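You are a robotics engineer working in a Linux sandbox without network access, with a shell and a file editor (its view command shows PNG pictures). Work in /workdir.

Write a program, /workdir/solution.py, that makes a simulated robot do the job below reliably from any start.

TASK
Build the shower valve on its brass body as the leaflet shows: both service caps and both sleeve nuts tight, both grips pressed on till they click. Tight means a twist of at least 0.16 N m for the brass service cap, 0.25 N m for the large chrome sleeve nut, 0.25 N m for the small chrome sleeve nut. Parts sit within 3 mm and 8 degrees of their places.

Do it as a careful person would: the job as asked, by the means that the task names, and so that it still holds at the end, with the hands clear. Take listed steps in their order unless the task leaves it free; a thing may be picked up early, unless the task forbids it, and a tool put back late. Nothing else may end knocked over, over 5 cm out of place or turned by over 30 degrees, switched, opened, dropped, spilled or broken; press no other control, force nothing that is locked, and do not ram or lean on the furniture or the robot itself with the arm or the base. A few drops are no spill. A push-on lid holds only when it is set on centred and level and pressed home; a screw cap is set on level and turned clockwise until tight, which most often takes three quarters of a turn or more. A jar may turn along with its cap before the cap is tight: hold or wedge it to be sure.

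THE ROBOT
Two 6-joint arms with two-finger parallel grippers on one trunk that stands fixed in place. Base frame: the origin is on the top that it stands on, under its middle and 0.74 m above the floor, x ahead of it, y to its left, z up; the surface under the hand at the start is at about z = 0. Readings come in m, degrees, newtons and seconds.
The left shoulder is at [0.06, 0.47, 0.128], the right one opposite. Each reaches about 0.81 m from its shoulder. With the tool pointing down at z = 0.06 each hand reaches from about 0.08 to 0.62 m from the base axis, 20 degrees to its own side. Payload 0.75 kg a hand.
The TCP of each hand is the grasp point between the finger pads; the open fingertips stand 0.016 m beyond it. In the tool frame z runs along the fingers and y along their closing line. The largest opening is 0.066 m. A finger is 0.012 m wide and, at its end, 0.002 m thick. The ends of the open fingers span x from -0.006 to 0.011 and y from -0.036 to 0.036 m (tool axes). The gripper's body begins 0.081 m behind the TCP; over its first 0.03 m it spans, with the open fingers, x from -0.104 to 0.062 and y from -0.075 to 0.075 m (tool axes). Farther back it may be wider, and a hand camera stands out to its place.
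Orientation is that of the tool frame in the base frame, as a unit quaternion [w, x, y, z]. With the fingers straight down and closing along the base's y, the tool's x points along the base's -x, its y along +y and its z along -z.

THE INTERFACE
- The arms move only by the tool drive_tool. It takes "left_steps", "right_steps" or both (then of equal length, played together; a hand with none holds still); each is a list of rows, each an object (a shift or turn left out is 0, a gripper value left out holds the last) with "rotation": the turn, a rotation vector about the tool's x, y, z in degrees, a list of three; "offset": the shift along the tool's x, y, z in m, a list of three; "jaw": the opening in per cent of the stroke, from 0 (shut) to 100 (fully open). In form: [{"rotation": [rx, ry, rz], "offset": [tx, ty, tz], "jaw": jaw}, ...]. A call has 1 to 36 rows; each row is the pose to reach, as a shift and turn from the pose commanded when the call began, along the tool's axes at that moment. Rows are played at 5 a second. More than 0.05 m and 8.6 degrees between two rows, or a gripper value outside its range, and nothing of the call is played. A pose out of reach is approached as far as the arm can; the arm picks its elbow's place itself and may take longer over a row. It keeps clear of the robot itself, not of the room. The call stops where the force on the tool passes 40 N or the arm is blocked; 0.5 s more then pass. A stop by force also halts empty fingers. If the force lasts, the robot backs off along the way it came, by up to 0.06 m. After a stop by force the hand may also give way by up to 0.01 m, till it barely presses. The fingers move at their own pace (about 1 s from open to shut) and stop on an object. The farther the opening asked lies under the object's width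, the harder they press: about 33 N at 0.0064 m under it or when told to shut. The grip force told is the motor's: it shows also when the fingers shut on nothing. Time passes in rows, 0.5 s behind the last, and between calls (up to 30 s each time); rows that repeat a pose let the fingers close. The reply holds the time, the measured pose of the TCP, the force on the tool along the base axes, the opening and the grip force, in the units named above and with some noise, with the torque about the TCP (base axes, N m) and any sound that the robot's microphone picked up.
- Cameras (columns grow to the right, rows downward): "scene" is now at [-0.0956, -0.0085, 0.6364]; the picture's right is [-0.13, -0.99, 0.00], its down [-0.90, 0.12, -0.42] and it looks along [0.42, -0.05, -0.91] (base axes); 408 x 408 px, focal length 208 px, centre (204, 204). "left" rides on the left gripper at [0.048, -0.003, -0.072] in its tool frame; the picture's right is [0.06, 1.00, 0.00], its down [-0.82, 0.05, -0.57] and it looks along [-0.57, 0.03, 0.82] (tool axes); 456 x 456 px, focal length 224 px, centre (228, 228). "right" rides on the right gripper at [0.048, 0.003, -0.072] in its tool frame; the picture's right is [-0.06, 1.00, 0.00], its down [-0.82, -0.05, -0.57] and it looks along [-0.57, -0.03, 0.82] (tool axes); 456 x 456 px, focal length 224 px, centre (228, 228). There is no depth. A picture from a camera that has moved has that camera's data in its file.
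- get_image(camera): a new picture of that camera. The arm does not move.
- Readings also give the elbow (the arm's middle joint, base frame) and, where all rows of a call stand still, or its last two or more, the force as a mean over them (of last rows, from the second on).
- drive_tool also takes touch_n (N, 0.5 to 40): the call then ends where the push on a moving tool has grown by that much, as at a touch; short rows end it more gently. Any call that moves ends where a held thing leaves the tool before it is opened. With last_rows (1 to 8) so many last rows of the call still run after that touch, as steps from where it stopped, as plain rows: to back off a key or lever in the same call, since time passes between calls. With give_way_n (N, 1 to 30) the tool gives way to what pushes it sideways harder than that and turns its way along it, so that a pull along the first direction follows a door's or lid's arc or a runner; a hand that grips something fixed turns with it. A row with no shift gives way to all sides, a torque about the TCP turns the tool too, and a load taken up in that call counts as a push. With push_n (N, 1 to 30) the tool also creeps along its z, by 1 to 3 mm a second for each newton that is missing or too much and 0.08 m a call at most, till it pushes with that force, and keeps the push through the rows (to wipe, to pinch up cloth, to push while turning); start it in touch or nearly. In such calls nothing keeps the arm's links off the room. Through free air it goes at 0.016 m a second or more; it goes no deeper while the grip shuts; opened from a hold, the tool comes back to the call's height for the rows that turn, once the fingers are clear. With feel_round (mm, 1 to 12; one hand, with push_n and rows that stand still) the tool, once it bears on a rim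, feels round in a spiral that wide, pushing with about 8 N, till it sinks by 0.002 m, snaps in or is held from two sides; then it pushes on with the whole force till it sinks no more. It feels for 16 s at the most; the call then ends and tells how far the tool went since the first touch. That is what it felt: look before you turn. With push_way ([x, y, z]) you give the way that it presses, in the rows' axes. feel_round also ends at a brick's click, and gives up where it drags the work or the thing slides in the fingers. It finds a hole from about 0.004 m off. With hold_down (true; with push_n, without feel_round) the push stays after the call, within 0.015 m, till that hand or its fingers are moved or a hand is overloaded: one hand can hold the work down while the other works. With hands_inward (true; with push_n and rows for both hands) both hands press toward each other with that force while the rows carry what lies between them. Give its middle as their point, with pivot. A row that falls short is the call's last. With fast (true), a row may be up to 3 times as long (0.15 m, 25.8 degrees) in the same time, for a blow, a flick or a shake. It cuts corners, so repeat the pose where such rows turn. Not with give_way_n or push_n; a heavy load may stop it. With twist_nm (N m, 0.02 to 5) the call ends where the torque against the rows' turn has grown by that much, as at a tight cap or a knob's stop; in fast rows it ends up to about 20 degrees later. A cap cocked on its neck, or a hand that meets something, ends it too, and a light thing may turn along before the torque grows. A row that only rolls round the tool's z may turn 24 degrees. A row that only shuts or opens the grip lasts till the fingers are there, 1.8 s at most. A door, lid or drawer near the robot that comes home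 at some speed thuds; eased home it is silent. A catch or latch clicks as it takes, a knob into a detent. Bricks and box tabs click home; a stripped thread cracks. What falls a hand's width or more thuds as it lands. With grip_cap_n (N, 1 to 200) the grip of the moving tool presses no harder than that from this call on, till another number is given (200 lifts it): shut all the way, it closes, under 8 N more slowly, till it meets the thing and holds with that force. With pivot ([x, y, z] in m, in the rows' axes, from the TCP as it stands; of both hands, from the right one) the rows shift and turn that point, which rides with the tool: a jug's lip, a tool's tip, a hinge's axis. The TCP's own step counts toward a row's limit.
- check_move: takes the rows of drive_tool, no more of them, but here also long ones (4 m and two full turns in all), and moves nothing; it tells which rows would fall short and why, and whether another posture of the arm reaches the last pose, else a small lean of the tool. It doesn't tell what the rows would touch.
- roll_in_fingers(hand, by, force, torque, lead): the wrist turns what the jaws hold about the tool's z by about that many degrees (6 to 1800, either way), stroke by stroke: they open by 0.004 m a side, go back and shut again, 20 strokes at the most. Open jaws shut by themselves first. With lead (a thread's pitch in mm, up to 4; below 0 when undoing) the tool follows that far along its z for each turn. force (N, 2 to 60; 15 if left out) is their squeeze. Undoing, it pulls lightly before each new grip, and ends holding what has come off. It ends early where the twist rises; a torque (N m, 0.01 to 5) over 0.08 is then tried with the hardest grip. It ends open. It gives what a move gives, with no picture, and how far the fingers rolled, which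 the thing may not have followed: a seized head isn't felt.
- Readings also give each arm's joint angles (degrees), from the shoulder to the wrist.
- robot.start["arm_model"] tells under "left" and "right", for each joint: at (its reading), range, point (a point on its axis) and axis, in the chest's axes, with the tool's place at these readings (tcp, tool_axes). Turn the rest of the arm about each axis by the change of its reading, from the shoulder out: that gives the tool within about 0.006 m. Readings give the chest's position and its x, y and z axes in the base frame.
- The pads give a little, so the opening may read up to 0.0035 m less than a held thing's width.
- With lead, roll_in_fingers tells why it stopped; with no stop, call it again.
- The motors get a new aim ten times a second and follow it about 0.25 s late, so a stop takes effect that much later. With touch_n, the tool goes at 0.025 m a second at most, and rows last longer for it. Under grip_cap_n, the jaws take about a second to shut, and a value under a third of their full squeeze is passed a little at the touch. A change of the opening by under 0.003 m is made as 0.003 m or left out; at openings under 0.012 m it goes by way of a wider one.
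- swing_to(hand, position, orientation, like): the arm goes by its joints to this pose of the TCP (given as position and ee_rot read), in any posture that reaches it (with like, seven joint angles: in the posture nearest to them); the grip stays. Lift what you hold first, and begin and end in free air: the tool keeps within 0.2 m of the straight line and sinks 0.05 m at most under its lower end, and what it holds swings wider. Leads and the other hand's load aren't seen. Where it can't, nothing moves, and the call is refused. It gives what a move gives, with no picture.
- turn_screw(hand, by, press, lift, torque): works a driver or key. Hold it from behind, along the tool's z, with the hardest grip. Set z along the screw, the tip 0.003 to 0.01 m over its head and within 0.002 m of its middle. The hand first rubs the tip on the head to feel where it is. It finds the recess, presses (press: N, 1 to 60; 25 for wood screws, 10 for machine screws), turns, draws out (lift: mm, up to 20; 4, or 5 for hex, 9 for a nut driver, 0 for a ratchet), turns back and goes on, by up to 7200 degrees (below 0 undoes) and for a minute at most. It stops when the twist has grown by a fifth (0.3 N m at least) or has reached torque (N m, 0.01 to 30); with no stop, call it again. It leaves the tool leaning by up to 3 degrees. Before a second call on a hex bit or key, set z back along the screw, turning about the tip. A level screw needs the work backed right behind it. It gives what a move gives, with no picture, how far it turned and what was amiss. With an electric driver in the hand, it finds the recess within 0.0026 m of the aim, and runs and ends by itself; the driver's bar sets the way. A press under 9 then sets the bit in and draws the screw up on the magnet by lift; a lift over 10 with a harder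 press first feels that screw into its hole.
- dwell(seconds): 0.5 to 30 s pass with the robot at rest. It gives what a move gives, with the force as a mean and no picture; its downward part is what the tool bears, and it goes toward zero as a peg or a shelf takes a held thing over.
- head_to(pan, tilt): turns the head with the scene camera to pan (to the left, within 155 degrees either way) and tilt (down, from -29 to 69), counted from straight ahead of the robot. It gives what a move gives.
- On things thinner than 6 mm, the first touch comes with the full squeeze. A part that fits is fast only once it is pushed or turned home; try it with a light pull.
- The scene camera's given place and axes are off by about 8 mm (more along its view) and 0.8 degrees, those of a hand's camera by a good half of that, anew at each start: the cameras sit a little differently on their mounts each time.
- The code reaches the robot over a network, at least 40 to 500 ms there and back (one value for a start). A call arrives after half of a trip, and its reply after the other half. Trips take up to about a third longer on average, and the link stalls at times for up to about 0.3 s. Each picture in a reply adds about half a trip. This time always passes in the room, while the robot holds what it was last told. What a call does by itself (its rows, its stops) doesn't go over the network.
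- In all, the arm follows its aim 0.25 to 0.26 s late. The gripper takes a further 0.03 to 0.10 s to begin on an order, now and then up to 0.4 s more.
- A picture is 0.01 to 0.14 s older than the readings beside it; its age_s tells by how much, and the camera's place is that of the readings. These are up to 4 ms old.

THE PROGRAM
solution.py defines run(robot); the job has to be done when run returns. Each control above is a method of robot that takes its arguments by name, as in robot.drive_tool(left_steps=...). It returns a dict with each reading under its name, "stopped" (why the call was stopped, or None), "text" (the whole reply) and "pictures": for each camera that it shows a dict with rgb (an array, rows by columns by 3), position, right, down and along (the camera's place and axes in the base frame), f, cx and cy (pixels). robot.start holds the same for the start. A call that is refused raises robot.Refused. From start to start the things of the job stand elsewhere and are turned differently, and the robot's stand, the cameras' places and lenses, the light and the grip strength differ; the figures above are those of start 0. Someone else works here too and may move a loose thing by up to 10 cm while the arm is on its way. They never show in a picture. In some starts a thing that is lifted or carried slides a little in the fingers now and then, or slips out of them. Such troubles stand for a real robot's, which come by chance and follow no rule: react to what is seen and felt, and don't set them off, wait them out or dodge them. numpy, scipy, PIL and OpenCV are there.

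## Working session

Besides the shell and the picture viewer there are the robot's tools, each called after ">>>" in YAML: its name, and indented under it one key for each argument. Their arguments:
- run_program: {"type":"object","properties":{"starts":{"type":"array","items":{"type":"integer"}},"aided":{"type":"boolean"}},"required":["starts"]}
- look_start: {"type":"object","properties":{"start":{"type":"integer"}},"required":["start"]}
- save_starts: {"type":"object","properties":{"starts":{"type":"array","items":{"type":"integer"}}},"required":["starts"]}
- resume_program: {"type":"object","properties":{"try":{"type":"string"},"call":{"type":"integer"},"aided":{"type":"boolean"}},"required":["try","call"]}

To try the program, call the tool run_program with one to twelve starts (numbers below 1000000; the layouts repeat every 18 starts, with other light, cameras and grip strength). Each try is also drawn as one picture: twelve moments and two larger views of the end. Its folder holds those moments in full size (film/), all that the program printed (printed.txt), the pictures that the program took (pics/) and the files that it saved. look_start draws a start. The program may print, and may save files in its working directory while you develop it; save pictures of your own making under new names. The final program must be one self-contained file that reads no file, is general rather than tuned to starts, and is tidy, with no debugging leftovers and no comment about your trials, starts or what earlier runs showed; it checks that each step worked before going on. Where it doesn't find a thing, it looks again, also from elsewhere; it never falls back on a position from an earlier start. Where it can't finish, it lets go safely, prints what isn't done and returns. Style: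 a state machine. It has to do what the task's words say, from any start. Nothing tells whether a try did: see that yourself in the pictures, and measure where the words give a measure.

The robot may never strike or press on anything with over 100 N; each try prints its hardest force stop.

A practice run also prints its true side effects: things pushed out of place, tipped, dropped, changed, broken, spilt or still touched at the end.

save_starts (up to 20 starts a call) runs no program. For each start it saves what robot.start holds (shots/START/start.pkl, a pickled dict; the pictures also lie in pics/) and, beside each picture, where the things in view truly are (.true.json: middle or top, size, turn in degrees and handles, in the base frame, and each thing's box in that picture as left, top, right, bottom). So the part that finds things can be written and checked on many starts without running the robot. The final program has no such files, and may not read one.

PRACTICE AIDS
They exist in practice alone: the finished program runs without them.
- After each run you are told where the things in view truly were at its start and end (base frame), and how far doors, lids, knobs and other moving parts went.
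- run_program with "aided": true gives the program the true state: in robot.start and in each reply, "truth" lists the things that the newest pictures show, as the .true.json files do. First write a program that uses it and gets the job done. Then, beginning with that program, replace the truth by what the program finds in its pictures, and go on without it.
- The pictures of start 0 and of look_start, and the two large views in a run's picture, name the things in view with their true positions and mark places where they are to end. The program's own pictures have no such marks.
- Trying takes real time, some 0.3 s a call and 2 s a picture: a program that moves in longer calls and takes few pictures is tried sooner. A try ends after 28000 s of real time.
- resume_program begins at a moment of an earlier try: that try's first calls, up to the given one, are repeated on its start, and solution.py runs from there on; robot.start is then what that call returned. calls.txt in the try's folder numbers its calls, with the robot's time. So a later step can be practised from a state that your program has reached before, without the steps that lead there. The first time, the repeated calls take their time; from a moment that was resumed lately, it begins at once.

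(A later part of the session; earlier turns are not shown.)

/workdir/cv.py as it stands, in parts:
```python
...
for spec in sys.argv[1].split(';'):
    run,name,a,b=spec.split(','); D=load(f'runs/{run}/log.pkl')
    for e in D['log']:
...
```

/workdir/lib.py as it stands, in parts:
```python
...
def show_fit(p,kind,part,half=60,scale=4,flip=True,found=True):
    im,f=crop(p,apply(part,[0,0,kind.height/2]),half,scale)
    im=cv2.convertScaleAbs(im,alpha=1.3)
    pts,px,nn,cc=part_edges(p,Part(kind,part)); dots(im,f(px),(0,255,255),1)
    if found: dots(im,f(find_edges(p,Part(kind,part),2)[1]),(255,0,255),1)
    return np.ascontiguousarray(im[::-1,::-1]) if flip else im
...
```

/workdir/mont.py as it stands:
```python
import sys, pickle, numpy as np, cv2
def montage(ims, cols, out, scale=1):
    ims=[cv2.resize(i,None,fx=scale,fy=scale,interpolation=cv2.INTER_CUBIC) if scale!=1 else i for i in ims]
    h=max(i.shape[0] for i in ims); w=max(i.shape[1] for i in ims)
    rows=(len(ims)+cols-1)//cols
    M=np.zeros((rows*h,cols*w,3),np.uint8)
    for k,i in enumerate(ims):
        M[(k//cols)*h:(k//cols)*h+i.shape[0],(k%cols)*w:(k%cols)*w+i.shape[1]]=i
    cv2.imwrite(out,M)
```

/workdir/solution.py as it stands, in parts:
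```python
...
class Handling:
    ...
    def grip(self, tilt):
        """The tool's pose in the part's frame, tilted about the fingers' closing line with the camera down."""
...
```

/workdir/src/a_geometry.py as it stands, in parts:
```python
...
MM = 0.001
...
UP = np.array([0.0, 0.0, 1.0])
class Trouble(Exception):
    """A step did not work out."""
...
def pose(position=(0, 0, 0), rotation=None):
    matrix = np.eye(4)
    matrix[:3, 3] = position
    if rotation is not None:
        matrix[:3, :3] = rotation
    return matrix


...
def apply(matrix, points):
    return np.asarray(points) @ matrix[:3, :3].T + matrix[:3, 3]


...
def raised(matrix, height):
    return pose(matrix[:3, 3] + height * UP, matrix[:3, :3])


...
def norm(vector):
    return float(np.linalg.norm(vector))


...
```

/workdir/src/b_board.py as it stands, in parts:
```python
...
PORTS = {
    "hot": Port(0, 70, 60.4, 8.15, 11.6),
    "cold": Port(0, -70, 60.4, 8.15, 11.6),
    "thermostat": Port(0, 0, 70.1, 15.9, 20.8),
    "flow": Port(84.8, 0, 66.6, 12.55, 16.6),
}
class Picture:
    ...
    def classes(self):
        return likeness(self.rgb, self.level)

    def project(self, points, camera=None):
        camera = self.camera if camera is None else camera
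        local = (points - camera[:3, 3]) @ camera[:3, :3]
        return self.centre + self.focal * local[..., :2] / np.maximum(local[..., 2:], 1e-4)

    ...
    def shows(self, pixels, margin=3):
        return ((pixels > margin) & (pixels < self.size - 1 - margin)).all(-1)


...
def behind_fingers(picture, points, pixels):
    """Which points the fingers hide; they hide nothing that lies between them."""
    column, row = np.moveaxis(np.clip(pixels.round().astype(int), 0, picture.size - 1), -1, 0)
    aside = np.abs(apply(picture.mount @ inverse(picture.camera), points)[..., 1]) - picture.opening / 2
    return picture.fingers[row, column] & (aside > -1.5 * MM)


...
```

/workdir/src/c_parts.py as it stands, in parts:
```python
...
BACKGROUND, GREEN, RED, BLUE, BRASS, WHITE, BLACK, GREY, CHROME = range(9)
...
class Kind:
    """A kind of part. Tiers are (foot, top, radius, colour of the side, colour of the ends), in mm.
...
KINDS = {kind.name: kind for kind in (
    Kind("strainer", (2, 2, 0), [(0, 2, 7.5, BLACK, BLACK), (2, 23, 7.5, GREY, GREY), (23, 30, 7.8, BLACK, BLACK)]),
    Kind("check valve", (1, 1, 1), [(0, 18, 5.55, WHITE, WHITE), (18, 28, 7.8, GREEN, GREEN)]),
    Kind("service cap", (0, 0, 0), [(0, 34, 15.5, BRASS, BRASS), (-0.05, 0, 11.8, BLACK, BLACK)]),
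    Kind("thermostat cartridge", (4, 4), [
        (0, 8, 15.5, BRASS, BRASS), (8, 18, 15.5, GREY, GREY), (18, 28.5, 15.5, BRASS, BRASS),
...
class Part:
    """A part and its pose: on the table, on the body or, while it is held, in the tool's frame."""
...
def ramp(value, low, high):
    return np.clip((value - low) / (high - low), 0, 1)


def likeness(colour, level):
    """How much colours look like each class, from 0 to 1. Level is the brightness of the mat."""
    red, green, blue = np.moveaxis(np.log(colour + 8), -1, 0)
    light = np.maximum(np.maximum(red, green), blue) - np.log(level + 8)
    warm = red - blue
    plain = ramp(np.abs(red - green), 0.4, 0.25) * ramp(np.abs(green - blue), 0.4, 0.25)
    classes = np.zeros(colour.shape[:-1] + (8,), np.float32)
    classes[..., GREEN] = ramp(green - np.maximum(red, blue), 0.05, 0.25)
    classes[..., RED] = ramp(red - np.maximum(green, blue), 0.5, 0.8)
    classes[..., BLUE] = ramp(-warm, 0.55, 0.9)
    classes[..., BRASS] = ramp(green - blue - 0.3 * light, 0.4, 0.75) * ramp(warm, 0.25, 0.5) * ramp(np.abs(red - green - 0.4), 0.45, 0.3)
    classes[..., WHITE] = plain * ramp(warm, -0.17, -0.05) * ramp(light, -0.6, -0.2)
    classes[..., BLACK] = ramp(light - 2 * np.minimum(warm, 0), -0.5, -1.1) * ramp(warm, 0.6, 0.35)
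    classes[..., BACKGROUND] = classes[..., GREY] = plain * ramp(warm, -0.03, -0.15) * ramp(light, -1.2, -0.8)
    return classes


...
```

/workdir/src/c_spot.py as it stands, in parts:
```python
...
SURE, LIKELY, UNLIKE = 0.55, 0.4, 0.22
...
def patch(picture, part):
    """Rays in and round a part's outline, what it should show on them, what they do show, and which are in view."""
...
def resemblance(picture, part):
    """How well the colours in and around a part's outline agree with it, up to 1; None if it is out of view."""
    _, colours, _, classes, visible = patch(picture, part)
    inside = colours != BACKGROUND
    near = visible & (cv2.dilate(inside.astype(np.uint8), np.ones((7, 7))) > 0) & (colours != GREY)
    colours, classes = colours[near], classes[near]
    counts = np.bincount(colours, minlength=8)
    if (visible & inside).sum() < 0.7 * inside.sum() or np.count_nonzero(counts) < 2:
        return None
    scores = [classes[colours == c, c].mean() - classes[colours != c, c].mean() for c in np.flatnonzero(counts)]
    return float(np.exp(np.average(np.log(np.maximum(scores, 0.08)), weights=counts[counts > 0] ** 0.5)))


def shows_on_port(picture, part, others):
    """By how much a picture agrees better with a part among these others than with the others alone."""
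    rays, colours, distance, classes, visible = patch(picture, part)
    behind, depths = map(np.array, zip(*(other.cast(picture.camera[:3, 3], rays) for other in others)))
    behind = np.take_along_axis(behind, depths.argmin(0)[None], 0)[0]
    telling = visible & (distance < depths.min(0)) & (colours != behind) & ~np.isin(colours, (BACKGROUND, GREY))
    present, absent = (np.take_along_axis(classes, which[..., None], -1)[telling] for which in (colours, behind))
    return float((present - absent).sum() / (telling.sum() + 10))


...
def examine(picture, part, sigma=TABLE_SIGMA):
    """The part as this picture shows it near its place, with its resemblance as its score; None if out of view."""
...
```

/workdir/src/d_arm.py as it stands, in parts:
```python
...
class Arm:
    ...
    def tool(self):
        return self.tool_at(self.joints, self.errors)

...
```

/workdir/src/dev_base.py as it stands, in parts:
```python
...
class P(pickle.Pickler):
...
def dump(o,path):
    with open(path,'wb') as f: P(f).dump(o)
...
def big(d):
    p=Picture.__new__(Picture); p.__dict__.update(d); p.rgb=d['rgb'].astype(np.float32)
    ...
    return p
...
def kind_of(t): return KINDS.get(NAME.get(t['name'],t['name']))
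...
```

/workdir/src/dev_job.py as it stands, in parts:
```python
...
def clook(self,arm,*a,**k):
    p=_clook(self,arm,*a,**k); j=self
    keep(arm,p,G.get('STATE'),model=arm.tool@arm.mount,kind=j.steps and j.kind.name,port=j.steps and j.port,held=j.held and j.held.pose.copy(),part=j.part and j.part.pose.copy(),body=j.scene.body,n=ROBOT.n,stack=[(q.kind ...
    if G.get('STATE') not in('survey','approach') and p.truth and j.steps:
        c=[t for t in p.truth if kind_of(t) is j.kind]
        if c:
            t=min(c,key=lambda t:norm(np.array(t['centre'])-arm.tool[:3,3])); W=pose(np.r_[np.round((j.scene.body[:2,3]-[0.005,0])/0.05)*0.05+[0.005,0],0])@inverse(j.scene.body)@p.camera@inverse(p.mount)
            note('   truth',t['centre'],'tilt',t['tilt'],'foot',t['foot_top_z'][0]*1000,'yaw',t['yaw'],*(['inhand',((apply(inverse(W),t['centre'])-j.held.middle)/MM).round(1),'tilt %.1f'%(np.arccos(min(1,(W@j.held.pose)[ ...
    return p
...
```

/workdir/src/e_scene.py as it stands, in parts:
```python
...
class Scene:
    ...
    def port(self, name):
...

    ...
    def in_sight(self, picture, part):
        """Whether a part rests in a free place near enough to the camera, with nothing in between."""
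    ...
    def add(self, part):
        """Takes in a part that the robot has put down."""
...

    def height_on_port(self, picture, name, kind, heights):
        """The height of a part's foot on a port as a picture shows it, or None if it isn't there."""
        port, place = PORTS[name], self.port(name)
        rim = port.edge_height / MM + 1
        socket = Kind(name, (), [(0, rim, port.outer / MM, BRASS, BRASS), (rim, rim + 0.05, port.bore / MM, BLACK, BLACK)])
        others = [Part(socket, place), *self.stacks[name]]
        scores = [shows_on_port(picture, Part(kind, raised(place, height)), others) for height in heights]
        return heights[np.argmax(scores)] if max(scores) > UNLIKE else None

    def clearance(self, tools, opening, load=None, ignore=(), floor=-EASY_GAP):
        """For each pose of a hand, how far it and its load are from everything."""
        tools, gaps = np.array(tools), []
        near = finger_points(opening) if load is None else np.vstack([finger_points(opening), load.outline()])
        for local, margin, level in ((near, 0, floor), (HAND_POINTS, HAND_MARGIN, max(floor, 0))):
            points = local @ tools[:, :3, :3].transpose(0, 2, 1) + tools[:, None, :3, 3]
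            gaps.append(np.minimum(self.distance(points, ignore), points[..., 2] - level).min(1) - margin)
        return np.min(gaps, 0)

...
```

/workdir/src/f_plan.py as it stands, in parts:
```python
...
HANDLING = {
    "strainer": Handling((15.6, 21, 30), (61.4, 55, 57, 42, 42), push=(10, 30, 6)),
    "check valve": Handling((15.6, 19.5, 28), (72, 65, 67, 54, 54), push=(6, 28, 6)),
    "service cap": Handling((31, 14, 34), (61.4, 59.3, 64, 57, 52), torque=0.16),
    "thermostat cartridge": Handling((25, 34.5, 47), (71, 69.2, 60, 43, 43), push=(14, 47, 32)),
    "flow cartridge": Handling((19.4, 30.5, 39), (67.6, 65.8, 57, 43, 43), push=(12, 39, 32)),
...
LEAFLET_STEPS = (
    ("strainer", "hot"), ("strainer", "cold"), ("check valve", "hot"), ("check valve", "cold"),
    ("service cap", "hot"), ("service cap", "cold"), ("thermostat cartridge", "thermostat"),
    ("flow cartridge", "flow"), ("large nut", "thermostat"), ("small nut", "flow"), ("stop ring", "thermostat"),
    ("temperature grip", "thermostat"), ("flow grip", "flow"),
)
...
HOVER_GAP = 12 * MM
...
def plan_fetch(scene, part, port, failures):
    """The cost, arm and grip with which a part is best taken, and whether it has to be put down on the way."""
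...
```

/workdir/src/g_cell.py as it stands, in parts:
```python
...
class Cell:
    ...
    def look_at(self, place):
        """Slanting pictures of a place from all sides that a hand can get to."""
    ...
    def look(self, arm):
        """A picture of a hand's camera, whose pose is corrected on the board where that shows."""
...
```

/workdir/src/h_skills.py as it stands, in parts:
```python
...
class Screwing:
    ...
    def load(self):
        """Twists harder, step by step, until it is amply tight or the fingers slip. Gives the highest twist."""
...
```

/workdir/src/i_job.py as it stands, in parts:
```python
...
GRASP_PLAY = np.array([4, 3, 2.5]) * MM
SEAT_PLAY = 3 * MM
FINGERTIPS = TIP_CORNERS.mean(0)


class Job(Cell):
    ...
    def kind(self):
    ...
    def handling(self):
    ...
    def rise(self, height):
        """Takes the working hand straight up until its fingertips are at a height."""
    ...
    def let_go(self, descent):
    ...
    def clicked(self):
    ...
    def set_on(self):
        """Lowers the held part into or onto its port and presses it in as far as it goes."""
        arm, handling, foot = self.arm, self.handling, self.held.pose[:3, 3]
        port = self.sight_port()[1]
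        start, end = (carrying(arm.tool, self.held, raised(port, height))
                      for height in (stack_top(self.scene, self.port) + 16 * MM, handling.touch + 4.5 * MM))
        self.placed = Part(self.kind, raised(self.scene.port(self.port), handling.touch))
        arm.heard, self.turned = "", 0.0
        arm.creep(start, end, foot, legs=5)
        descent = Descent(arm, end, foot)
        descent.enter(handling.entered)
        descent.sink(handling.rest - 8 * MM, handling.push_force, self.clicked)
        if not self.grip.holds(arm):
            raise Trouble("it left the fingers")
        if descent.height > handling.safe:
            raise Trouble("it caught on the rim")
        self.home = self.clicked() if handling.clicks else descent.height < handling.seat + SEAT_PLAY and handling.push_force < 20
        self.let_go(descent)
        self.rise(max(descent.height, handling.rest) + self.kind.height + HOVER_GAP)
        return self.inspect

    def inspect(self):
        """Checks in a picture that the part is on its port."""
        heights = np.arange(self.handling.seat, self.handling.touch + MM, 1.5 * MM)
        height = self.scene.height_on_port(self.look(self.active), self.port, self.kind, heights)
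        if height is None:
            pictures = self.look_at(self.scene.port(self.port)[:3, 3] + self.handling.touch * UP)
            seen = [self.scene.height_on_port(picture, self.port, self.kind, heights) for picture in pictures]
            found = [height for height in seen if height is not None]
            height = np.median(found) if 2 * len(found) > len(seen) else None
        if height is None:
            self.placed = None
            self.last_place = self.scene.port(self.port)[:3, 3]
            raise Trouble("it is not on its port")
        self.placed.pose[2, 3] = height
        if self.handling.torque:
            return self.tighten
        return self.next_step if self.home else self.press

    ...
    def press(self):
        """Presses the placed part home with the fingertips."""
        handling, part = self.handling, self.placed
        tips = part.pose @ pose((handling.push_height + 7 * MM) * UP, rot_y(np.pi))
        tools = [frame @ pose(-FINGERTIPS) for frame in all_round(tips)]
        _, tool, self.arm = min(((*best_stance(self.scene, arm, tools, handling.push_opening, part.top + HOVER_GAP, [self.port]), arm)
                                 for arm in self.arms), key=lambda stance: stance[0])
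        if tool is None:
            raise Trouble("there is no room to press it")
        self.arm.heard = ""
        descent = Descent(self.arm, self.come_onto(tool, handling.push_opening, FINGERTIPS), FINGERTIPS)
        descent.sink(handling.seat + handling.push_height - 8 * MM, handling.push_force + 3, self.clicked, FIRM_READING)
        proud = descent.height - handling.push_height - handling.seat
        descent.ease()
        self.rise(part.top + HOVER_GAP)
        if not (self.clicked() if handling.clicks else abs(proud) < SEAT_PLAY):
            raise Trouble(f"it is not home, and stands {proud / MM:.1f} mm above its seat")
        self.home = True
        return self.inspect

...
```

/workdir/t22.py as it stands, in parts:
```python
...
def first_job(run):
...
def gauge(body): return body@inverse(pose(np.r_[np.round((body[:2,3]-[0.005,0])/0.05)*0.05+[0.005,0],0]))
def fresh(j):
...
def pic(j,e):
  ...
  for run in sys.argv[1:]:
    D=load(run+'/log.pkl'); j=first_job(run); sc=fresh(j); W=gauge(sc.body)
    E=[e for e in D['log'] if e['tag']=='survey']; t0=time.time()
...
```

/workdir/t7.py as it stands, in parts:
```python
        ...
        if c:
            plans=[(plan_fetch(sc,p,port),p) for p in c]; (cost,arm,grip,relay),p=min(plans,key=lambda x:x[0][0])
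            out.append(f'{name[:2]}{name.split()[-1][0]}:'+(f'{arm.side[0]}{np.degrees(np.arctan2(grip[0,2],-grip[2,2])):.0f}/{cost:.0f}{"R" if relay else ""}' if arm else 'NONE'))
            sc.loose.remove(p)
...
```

```bash
cd /workdir; cat > t23.py <<'E'
# class scores for true parts under likeness variants; dumps colour samples per expected class
from t22 import *
S={}
for run in sorted(glob.glob('runs/025_start*')+glob.glob('runs/024_start*')):
    D=load(run+'/log.pkl'); j=first_job(run); sc=fresh(j); W=gauge(sc.body)
    E=[e for e in D['log'] if e['tag']=='survey']
    for e in E:
        p=pic(j,e)
        for t in e['truth']:
            k=kind_of(t)
            if k and t['tilt']<5:
                part=Part(k,pose(apply(W,t['centre'])*[1,1,0]))
                if not sc.in_sight(p,part): continue
                s=examine(p,part)
                if s is None: continue
                rays,col,dist,cl,vis=patch(p,s)
                px=p.project(p.camera[:3,3]+rays).round().astype(int).clip(0,455)
                S.setdefault(k.name,[]).append((run,s.score,norm(p.camera[:3,3]-s.middle),col,vis,p.rgb[px[...,1],px[...,0]],p.level))
        # wood
        pts=apply(sc.body,np.array([[x,y,12] for x in range(30,135,8) for y in (-105,-95,-85,-75,75,85,95,105)])*MM); px=p.project(pts); ok=p.shows(px)&~behind_fingers(p,pts,px)
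        px=px[ok].round().astype(int); S.setdefault('wood',[]).append(np.c_[p.rgb[px[:,1],px[:,0]],np.full(len(px),p.level)])
pickle.dump(S,open('v/S.pkl','wb'))
E
python3 t23.py; cat > t24.py <<'E'
from lib import *
S=pickle.load(open('v/S.pkl','rb'))
def feats(c,l):
    r,g,b=np.moveaxis(np.log(c+8),-1,0); return np.stack([np.maximum(np.maximum(r,g),b)-np.log(l+8),r-b,r-g,g-b],-1)
w=np.vstack(S['wood']); print('wood',np.percentile(feats(w[:,:3],w[:,3]),[3,10,50,90,97],axis=0).T)
names='BG GREEN RED BLUE BRASS WHITE BLACK GREY'.split()
for k in S:
    if k=='wood': continue
    sc=np.array([s[1] for s in S[k]]); print(k,len(sc),np.percentile(sc,[2,10,50,90]))
    for c in range(7):
        F=[];L=[];O=[]
        for run,s,d,col,vis,rgb,l in S[k]:
            near=vis&(cv2.dilate((col!=0).astype(np.uint8),np.ones((7,7)))>0)&(col!=GREY); m=near&(col==c)
            if m.any(): cl=likeness(rgb,l)[...,c]; L.append(cl[m].mean()); O.append(cl[near&~m].mean()); F.append(feats(rgb[m],l))
        if F: print('   ',names[c],'in',np.percentile(L,[5,50]),'out',np.percentile(O,[50,95]),'light/warm',np.percentile(np.vstack(F)[:,:2],[10,50,90],axis=0).T.ravel())
E
python3 t24.py
```

```text
wood [[-0.3   0.18  0.43  0.63  0.7 ]
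 [ 0.43  0.51  0.65  0.77  1.25]
 [ 0.1   0.14  0.22  0.28  0.43]
 [ 0.3   0.36  0.43  0.49  0.76]]
check valve 118 [0.43 0.52 0.74 0.85]
    BG in [0.48 0.79] out [0.03 0.11] light/warm [-0.78 -0.24  0.09 -0.33 -0.27 -0.16]
    GREEN in [0.87 0.97] out [0.06 0.21] light/warm [-0.81  0.14  0.4  -0.28 -0.13 -0.02]
    WHITE in [0.02 0.6 ] out [0.02 0.12] light/warm [-0.92 -0.27  0.43 -0.11  0.02  0.1 ]
strainer 105 [0.43 0.57 0.73 0.81]
    BG in [0.53 0.91] out [0.13 0.31] light/warm [-1.   -0.32  0.04 -0.34 -0.27 -0.19]
    BLACK in [0.56 0.73] out [0.01 0.13] light/warm [-2.55 -1.92 -0.65 -0.31 -0.04  0.12]
flow grip 40 [0.51 0.62 0.82 0.87]
    BG in [0.67 0.85] out [0.   0.03] light/warm [-0.95 -0.36 -0.01 -0.34 -0.28 -0.12]
    WHITE in [0.89 0.98] out [0.08 0.14] light/warm [-0.15  0.28  0.65 -0.01  0.1   0.21]
    BLACK in [0.39 0.73] out [0.03 0.08] light/warm [-1.75 -1.22 -0.1   0.04  0.14  0.34]
service cap 91 [0.56 0.64 0.76 0.85]
    BG in [0.46 0.75] out [0.01 0.03] light/warm [-1.15 -0.33  0.02 -0.34 -0.27  0.11]
    BRASS in [0.67 0.84] out [0.01 0.11] light/warm [-1.23  0.02  0.61  0.46  1.41  1.99]
small nut 51 [0.71 0.78 0.86 0.92]
    BG in [0.74 0.86] out [0.   0.02] light/warm [-0.88 -0.36 -0.03 -0.35 -0.3  -0.16]
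    WHITE in [0.91 0.98] out [0.04 0.1 ] light/warm [-0.16  0.22  0.58  0.03  0.13  0.21]
    BLACK in [0.56 0.8 ] out [0.02 0.05] light/warm [-2.66 -2.06 -0.67 -0.38  0.    0.22]
stop ring 44 [0.45 0.53 0.66 0.71]
    BG in [0.42 0.58] out [0.   0.01] light/warm [-1.15 -0.31  0.07 -0.3  -0.2   0.88]
    RED in [0.8  0.92] out [0.13 0.2 ] light/warm [-0.46  0.34  0.61  0.68  1.37  1.81]
thermostat cartridge 45 [0.59 0.68 0.78 0.84]
    BG in [0.64 0.86] out [0.01 0.04] light/warm [-0.89 -0.3   0.02 -0.34 -0.29 -0.09]
    BRASS in [0.47 0.64] out [0.   0.03] light/warm [-1.13 -0.2   0.33  0.13  1.07  1.79]
    WHITE in [0.82 0.97] out [0.06 0.12] light/warm [-0.08  0.46  0.7   0.02  0.1   0.25]
temperature grip 51 [0.67 0.77 0.89 0.93]
    BG in [0.7  0.87] out [0.   0.02] light/warm [-0.9  -0.34  0.03 -0.35 -0.3  -0.16]
    RED in [0.78 0.96] out [0.01 0.02] light/warm [0.17 0.41 0.53 0.87 1.68 1.97]
    WHITE in [0.79 0.89] out [0.02 0.08] light/warm [-0.08  0.31  0.66  0.    0.14  0.42]
flow cartridge 54 [0.51 0.62 0.74 0.82]
    BG in [0.6  0.87] out [0.08 0.13] light/warm [-0.91 -0.25  0.11 -0.42 -0.3  -0.23]
    BLUE in [0.49 0.76] out [0.01 0.03] light/warm [-1.23 -0.29  0.15 -1.55 -1.06 -0.39]
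    BRASS in [0.32 0.54] out [0.   0.03] light/warm [-0.57 -0.09  0.39  0.24  0.89  1.75]
    WHITE in [0.72 0.9 ] out [0.04 0.08] light/warm [-0.13  0.44  0.7  -0.09  0.05  0.15]
large nut 44 [0.78 0.8  0.85 0.9 ]
    BG in [0.77 0.91] out [0.   0.05] light/warm [-0.8  -0.33 -0.01 -0.35 -0.3  -0.2 ]
    WHITE in [0.91 0.97] out [0.03 0.1 ] light/warm [-0.17  0.26  0.64  0.02  0.13  0.22]
    BLACK in [0.5  0.73] out [0.01 0.05] light/warm [-2.56 -1.84 -0.89 -0.39 -0.11  0.16]
```

```bash
cd /workdir; python3 - <<'E'
p='src/c_parts.py'; s=open(p).read()
s=s.replace('''    classes[..., BACKGROUND] = classes[..., GREY] = plain * ramp(warm, -0.03, -0.15) * ramp(light, -1.2, -0.8)
''','''    mat = plain * ramp(warm, -0.03, -0.15) * ramp(light, -1.7, -1.1)
    wood = ramp(np.abs(warm - 0.65), 0.4, 0.25) * ramp(red - green, 0.42, 0.32)
    classes[..., BACKGROUND] = classes[..., GREY] = np.maximum(mat, wood)
''')
open(p,'w').write(s)
E
python3 t22.py runs/025_start{4,7,12,13,2} runs/024_start0
cat > t25.py <<'E'
# on-port check on inspect pictures
from t22 import *
R={}
for run in sorted(glob.glob('runs/025_start*')+glob.glob('runs/024_start*')) if len(sys.argv)<2 else sys.argv[1:]:
    D=load(run+'/log.pkl'); j=first_job(run); sc=fresh(j)
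    for e in D['log']:
        if e['tag']!='inspect': continue
        p=big(e['pic']); sc.body=e['body']; k=KINDS[e['kind']]; h=HANDLING[k.name]; port=e['port']
        steps=list(LEAFLET_STEPS); i=steps.index((k.name,port))
        def stacks(n): 
            sc.stacks={q:[Part(KINDS[a],raised(sc.port(q),HANDLING[a].seat)) for a,b in steps[:n] if b==q] for q in PORTS}
        def scan(kind,port):
            hh=HANDLING[kind.name]; hs=np.arange(hh.seat-3*MM,hh.touch+MM,1.5*MM); P=PORTS[port]; rim=P.edge_height/MM+1
            others=[Part(Kind('',(),[(0,rim,P.outer/MM,BRASS,BRASS),(rim,rim+.05,P.bore/MM,BLACK,BLACK)]),sc.port(port)),*sc.stacks[port]]
            s=[shows_on_port(p,Part(kind,raised(sc.port(port),z)),others) for z in hs]; return max(s),hs[np.argmax(s)]
        stacks(i); s,z=scan(k,port)
        ts=[t for t in e['truth'] if kind_of(t) is k]; t=min(ts,key=lambda t:norm(apply(gauge(sc.body),t['centre'])[:2]-sc.port(port)[:2,3]))
        R.setdefault(k.name,[[],[],[]]); R[k.name][0].append(s); R[k.name][1].append(z/MM-t['foot_top_z'][0]*1000)
        stacks(i+1); done=set()
        for a,b in steps[i+1:]:
            if b not in done:
                done.add(b); R.setdefault(a,[[],[],[]])[2].append(scan(KINDS[a],b)[0]) 
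for k,(a,b,c) in R.items(): print(f'{k:22}',len(a),'present',np.percentile(a,[0,10,50]),'dz',np.percentile(b,[0,10,50,90,100]),'absent',np.percentile(c,[50,90,100]))
E
python3 t25.py
```

```text
025_start4 14 13 5s temp0.78 larg0.76 smal0.75 chec0.65 flow0.65 ther0.62 chec0.60 serv0.59 serv0.58 flow0.53 stra0.50 stop0.48 stra0.40 | ['straine 0.24']
025_start7 14 13 4s temp0.80 smal0.79 larg0.77 chec0.70 ther0.70 serv0.69 stra0.69 stra0.67 flow0.66 chec0.65 flow0.59 serv0.57 stop0.53 | ['straine 0.32']
025_start12 14 13 4s temp0.83 larg0.78 chec0.72 stra0.70 flow0.69 chec0.68 serv0.67 ther0.62 smal0.62 flow0.62 serv0.61 stop0.54 stra0.51 | ['straine 0.28', 'straine 0.23']
025_start13 14 13 4s smal0.77 larg0.74 flow0.71 temp0.71 chec0.70 flow0.65 serv0.62 ther0.61 stop0.60 stra0.58 chec0.58 serv0.54 stra0.52 | ['straine 0.29']
025_start2 14 13 4s temp0.80 larg0.74 flow0.71 smal0.71 flow0.69 chec0.65 stra0.61 serv0.60OFF5 ther0.57 stop0.57 chec0.55 stra0.53 serv0.48 | []
024_start0 14 13 5s temp0.81 larg0.76 smal0.72 serv0.69 chec0.66 ther0.65 flow0.64 serv0.63 stra0.62 chec0.58 stop0.56 flow0.53 stra0.51 | []
strainer               30 present [0.23 0.57 0.68] dz [-3.  -3.  -3.  -3.  -1.5] absent [0. 0. 0.]
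check valve            29 present [0.64 0.76 0.89] dz [-3.  -3.  -3.  -1.5 -1.5] absent [-0.21  0.    0.  ]
thermostat cartridge   14 present [0.75 0.8  0.86] dz [-3.  -2.2  0.   0.   1.5] absent [0.   0.24 0.37]
flow cartridge         13 present [0.76 0.77 0.83] dz [-3.  -1.5  0.   0.   1.5] absent [-0.26  0.    0.  ]
service cap            28 present [0.71 0.79 0.9 ] dz [-8.   -8.   -4.25 -2.   -0.5 ] absent [0.   0.13 0.27]
large nut              14 present [0.45 0.5  0.62] dz [-5.   -4.55 -2.   -0.5  -0.5 ] absent [-0.43  0.02  0.11]
small nut              13 present [0.56 0.59 0.67] dz [-3.5 -2.  -2.   0.3  0.5] absent [-0.23  0.04  0.5 ]
stop ring              13 present [0.73 0.76 0.85] dz [-3.  -3.  -3.  -1.5  0. ] absent [-0.62 -0.4  -0.38]
flow grip              12 present [0.46 0.64 0.77] dz [-2.5 -1.  -1.   0.5  3.5] absent [0.  0.  0.3]
temperature grip       14 present [0.73 0.74 0.79] dz [-1.5 -1.5  0.   0.   1.5] absent [-0.51 -0.46 -0.39]
```

```bash
cd /workdir; python3 - <<'E'
p='src/c_spot.py'; s=open(p).read()
s=s.replace('''    scores = [classes[colours == c, c].mean() - classes[colours != c, c].mean() for c in np.flatnonzero(counts)]
''','''    scores = [classes[colours == c, c].mean() - (c != BACKGROUND) * classes[colours != c, c].mean() for c in np.flatnonzero(counts)]
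''')
s=s.replace("def shows_on_port(","def shows_among(")
open(p,'w').write(s)
p='src/e_scene.py'; s=open(p).read()
a=s.index('    def height_on_port('); b=s.index('    def clearance(')
s=s[:a]+'''    def shows_on_port(self, picture, name, kind, heights):
        """How well a picture shows a part on a port, with its foot at one of some heights."""
        port, place = PORTS[name], self.port(name)
        rim = port.edge_height / MM + 1
        socket = Kind(name, (), [(0, rim, port.outer / MM, BRASS, BRASS), (rim, rim + 0.05, port.bore / MM, BLACK, BLACK)])
        others = [Part(socket, place), *self.stacks[name]]
        return max(shows_among(picture, Part(kind, raised(place, height)), others) for height in heights)

'''+s[b:]
open(p,'w').write(s)
p='src/i_job.py'; s=open(p).read()
a=s.index('    def inspect(self):'); b=s.index('        if self.handling.torque:\n            return self.tighten')
s=s[:a]+'''    def inspect(self):
        """Checks in a picture, and if in doubt in several, that the part is on its port."""
        def shows(picture):
            heights = np.arange(self.handling.seat - 2 * MM, self.handling.touch, 2 * MM)
            return self.scene.shows_on_port(picture, self.port, self.kind, heights)

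        if shows(self.look(self.active)) < LIKELY:
            scores = [shows(picture) for picture in self.look_at(self.placed.middle)]
            if np.median(scores or [0]) < (LIKELY + UNLIKE) / 2:
                self.last_place, self.placed = self.placed.middle, None
                raise Trouble("it is not on its port")
'''+s[b:]
s=s.replace('''        self.placed = Part(self.kind, raised(self.scene.port(self.port), handling.touch))
''','''        self.placed = Part(self.kind, raised(self.scene.port(self.port), handling.safe))
''')
s=s.replace('''        self.home = self.clicked() if handling.clicks else descent.height < handling.seat + SEAT_PLAY and handling.push_force < 20
        self.let_go(descent)
        self.rise(max(descent.height, handling.rest) + self.kind.height + HOVER_GAP)
''','''        self.home = self.clicked() or handling.push_force < SLIDING_FORCE and descent.height < handling.seat + SEAT_PLAY
        self.placed.pose[2, 3] = min(max(descent.height, handling.rest) + 4 * MM, handling.safe)
        self.let_go(descent)
        self.rise(self.placed.top + HOVER_GAP)
''')
s=s.replace("SEAT_PLAY = 3 * MM\n","SEAT_PLAY = 3 * MM\nSLIDING_FORCE = 10\n")
s=s.replace("(handling.push_height + 7 * MM) * UP","(handling.push_height + 3 * MM) * UP")
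open(p,'w').write(s)
s=open('t7.py').read()
s=s.replace("plan_fetch(sc,p,port)","plan_fetch(sc,p,port,Counter())").replace("np.arctan2(grip[0,2],-grip[2,2])","np.arctan2(grip.tool[0,2],-grip.tool[2,2])")
open('t7.py','w').write(s)
E
python3 t22.py runs/025_start{4,7,12,13,2} runs/024_start0; python3 t7.py
```

```text
025_start4 14 13 7s temp0.80 larg0.78 smal0.76 ther0.71 serv0.70 flow0.69 serv0.69 chec0.66 stra0.65 chec0.62 flow0.55 stra0.53 stop0.48 | ['straine 0.38', 'straine 0.36', 'straine 0.36']
025_start7 14 13 7s temp0.82 smal0.81 larg0.79 stra0.78 serv0.76 ther0.76 stra0.75 chec0.71 flow0.70 chec0.65 flow0.64 serv0.64 stop0.54 | ['straine 0.38', 'straine 0.38', 'straine 0.37']
025_start12 14 13 7s temp0.84 larg0.80 stra0.78 serv0.75 flow0.74 chec0.73 ther0.71 chec0.70 serv0.69 smal0.65OFF454 stra0.58 stop0.53 flow0.50OFF453 | ['straine 0.45', 'straine 0.39', 'straine 0.37']
025_start13 14 13 7s smal0.78 larg0.75 flow0.73 temp0.72 stra0.71 chec0.71 serv0.70 flow0.70 ther0.67 serv0.66 stra0.64 chec0.61 stop0.60 | ['straine 0.38', 'straine 0.36', 'straine 0.36']
025_start2 14 13 8s temp0.82 larg0.78 flow0.75 stra0.75 smal0.75 flow0.74 stra0.71 serv0.70OFF5 chec0.68 ther0.66 serv0.60 stop0.57 chec0.57 | ['straine 0.40', 'straine 0.38', 'straine 0.38']
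024_start0 14 13 8s temp0.82 larg0.78 serv0.77 stra0.75 smal0.73 serv0.72 ther0.71 chec0.68 flow0.65 stra0.64 chec0.60 flow0.58 stop0.56 | ['straine 0.38', 'straine 0.37', 'straine 0.35']
0 [0.26 0.  ] sts:l0/16 sts:r16/26 chv:l0/13 sec:l0/13 sec:l16/32 thc:r0/20 flc:r16/23 lan:r0/17 smn:l16/30 str:l0/20 teg:r8/19 flg:r16/25 11s
1 [0.29 0.05] sts:l0/12 sts:l8/23 chv:l0/12 chv:l8/24 sec:l0/10 sec:l8/26 thc:r24/32 flc:l16/27 lan:r24/33 smn:l8/21 str:l0/13 teg:r24/31 flg:r24/41 11s
2 [0.25 0.  ] sts:l0/12 sts:l16/29 chv:l0/12 sec:l0/11 sec:l16/30 thc:l8/23 flc:r16/23 lan:r0/19 smn:r16/25 str:l0/17 teg:r8/20 flg:r16/24 10s
3 [0.31 0.06] sts:l0/11 sts:l8/23 chv:l0/13 chv:l16/26 sec:l0/12 sec:l16/26 thc:r24/32 flc:r32/42 lan:r24/30 smn:r0/40R str:l0/15 teg:r24/33 flg:r0/43R 11s
4 [0.33 0.04] sts:l0/17 sts:r32/41 chv:l0/12 chv:r16/28 sec:l0/13 sec:l16/30 thc:r24/34 flc:r32/40 lan:r24/31 smn:r32/43 str:l8/21 teg:r24/33 flg:l24/34 13s
5 [ 0.19 -0.01] chv:l0/13 chv:l16/27 sec:l0/11 sec:l16/27 thc:l8/21 flc:l8/23 lan:r0/13 smn:r0/18 str:l0/13 teg:r0/15 flg:r8/19 11s
6 [0.26 0.1 ] sts:l0/11 sts:l0/14 chv:l0/11 sec:l0/10 sec:l0/15 thc:r0/32R flc:r0/34R lan:r0/32R smn:r-8/41R str:l16/32 teg:r0/33R flg:r0/31R 10s
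7 [0.32 0.05] sts:l0/13 chv:l0/12 sec:l0/13 sec:l16/26 thc:r24/32 flc:r32/40 lan:r24/32 smn:r24/42 teg:r24/33 flg:r32/45 8s
8 [0.3  0.14] sts:l0/10 sts:l0/14 chv:l8/19 chv:l8/22 sec:l0/10 sec:l0/14 thc:r0/32R flc:r0/32R lan:l8/23 smn:l24/35 str:l0/12 teg:l32/36 flg:r0/33R 10s
9 [0.29 0.03] sts:l0/11 sts:l16/25 chv:l0/12 sec:l0/12 sec:l16/27 thc:r16/26 flc:l32/39 lan:r16/27 smn:r24/38 str:l0/16 teg:r-16/31 flg:r24/38 10s
10 [ 0.25 -0.1 ] sts:l8/23 sts:l0/32R chv:l8/24 sec:l8/22 sec:r16/25 thc:r0/12 flc:r0/14 lan:r0/11 smn:r0/12 str:l0/33R teg:r16/26 flg:r0/11 11s
11 [0.32 0.05] sts:l0/14 chv:l16/28 sec:l0/13 sec:l16/27 thc:r24/31 flc:r32/43 lan:r24/33 smn:r32/44 str:l0/16 teg:l0/23 flg:r0/44R 10s
12 [ 0.29 -0.05] sts:l0/17 sts:r-16/37 sec:l0/17 sec:l0/34R thc:r0/12 flc:r8/21 lan:r0/14 smn:r8/36 str:l24/29 teg:r0/13 flg:r8/20 12s
13 [ 0.2  -0.04] sts:l8/25 chv:l0/14 sec:l0/11 sec:l0/32R thc:r0/13 flc:r0/13 lan:r0/12 smn:r0/12 str:l8/23 teg:r0/15 flg:r0/15 10s
14 [ 0.26 -0.01] sts:l0/13 sts:l24/31 chv:l0/15 sec:l0/15 sec:l-24/44 thc:r0/16 flc:r8/24 lan:r0/15 smn:r8/24 str:l-8/24 teg:r0/18 flg:r16/25 13s
15 [0.26 0.01] sts:l0/12 sts:r8/21 chv:l0/12 sec:l0/12 sec:l16/30 thc:r8/19 flc:r16/27 lan:r8/21 smn:r16/25 str:l0/19 teg:r8/20 flg:r16/27 12s
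16 [0.3  0.05] sts:l0/13 chv:l0/12 chv:l16/25 sec:l0/11 sec:l16/26 thc:l8/23 flc:r32/40 lan:r24/29 smn:r0/42R str:l0/12 teg:r24/31 flg:r0/41R 11s
17 [ 0.3  -0.05] sts:l0/19 sts:r24/47 chv:l0/20 sec:l0/18 sec:l0/33R thc:r0/12 flc:r8/21 lan:r0/14 smn:r8/20 str:r0/17 teg:r0/14 flg:r8/22 13s
```

```bash
cd /workdir; python3 - <<'E'
p='src/c_spot.py'; s=open(p).read()
s=s.replace('''    scores = [classes[colours == c, c].mean() - (c != BACKGROUND) * classes[colours != c, c].mean() for c in np.flatnonzero(counts)]
''','''    scores = [classes[colours == c, c].mean() - classes[colours != c, c or GREY].mean() for c in np.flatnonzero(counts)]
''')
open(p,'w').write(s)
p='src/c_parts.py'; s=open(p).read()
s=s.replace('''    mat = plain * ramp(warm, -0.03, -0.15) * ramp(light, -1.7, -1.1)
''','''    classes[..., GREY] = plain * ramp(warm, -0.03, -0.15) * ramp(light, -1.5, -0.9)
''').replace('''    classes[..., BACKGROUND] = classes[..., GREY] = np.maximum(mat, wood)''','''    classes[..., BACKGROUND] = np.maximum(classes[..., GREY], wood)''')
open(p,'w').write(s)
E
cat > t26.py <<'E'
from t22 import *
ims=[]
for run,name in [a.split(',') for a in sys.argv[1:]]:
    D=load(f'runs/{run}/log.pkl'); j=first_job('runs/'+run); sc=fresh(j); W=gauge(sc.body)
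    for e in D['log']:
        if e['tag']!='survey': continue
        p=pic(j,e)
        for t in e['truth']:
            if name in t['name']:
                c=apply(W,t['centre'])*[1,1,0]; out=[]
                for k in (['small nut','flow grip'] if name!='cap' else ['service cap']):
                    part=Part(KINDS[k],pose(c)); s=examine(p,part) if sc.in_sight(p,part) else None
                    if s: 
                        im=show_fit(p,s.kind,s.pose,36,4); cv2.putText(im,f'{k[:5]} {s.score:.2f} d{s.weight**-.5:.2f} o{norm(s.pose[:3,3]-c)/MM:.1f}',(3,12),0,0.45,(0,255,255)); ims.append(im)
montage(ims[:30],6,'v/a.png')
E
python3 t26.py "025_start12,flow grip" "025_start12,small chrome" "025_start2,cap"; python3 t22.py runs/025_start{4,7,12,13,2} runs/024_start0
```

```text
025_start4 14 13 5s temp0.80 larg0.77 smal0.76 ther0.70 serv0.68 serv0.67 flow0.67 chec0.65 chec0.60 flow0.54 stra0.52 stop0.48 stra0.42 | ['straine 0.25', 'straine 0.25']
025_start7 14 13 5s temp0.82 smal0.80 larg0.78 ther0.75 serv0.75 chec0.70 stra0.70 stra0.68 flow0.68 chec0.64 flow0.64 serv0.62 stop0.52 | ['straine 0.33', 'straine 0.32', 'straine 0.29']
025_start12 14 13 5s temp0.83 larg0.78 serv0.73 chec0.71 stra0.71 flow0.70 ther0.70 chec0.68 serv0.67 flow0.63 smal0.61 stra0.54 stop0.54 | ['straine 0.35', 'straine 0.29', 'straine 0.29']
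025_start13 14 13 5s smal0.77 larg0.74 flow0.72 temp0.71 chec0.69 serv0.68 ther0.67 flow0.66 serv0.65 stop0.59 stra0.59 chec0.59 stra0.59 | ['straine 0.31', 'straine 0.29', 'straine 0.29']
025_start2 14 13 6s temp0.81 larg0.76 flow0.73 smal0.72 flow0.70 serv0.67 chec0.65 ther0.64 stra0.64 serv0.59 stop0.56 stra0.56 chec0.55 | ['straine 0.25', 'straine 0.23', 'straine 0.23']
024_start0 14 13 6s temp0.82 larg0.77 serv0.75 smal0.72 ther0.70 serv0.70 chec0.66 stra0.63 flow0.63 chec0.58 stop0.55 flow0.54 stra0.52 | ['straine 0.35', 'straine 0.26', 'straine 0.23']
```

View /workdir/v/a.png

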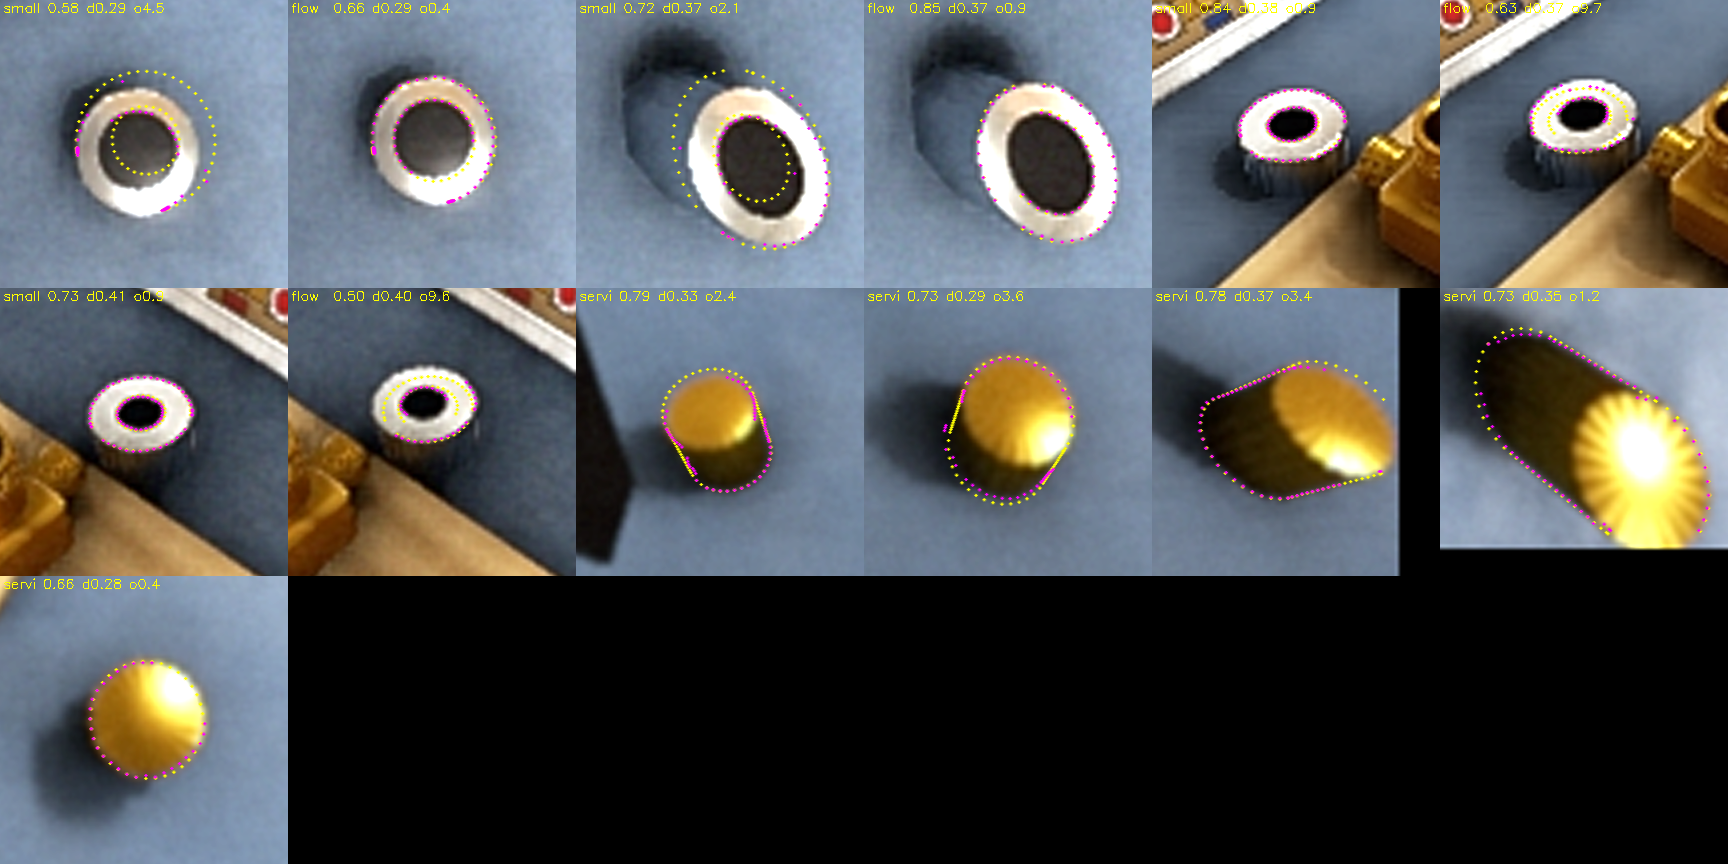

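```bash
cd /workdir; cat > t27.py <<'E'
from t22 import *
ims=[]
for run in ['025_start2','025_start4','025_start7','025_start1']:
    D=load(f'runs/{run}/log.pkl'); j=first_job('runs/'+run); W=gauge(j.scene.body); C=[]
    for e in D['log']:
        if e['tag']=='survey': continue
        p=big(e['pic'])
        for t in e['truth']:
            if 'cap' in t['name'] and t['centre'][2]<0.02:
                c=apply(W,t['centre']); v=p.camera[:3,3]-c; d=norm(v)
                if p.shows(p.project(c),45) and d<0.2 and v@p.camera[:3,2]<0 and not p.fingers[tuple(p.project(c).astype(int)[::-1])]: C.append((v[2]/d,p,c,d))
    for el,p,c,d in sorted(C,key=lambda x:x[0])[:3]:
        s=examine(p,Part(KINDS['service cap'],pose(c*[1,1,0]))); 
        if s: im=show_fit(p,s.kind,s.pose,60,4,found=False); cv2.putText(im,f'el{np.degrees(np.arcsin(el)):.0f} d{d:.2f}',(3,12),0,0.45,(0,255,255)); ims.append(im)
montage(ims,4,'v/a.png')
E
python3 t27.py
```

```text
(no output)
```

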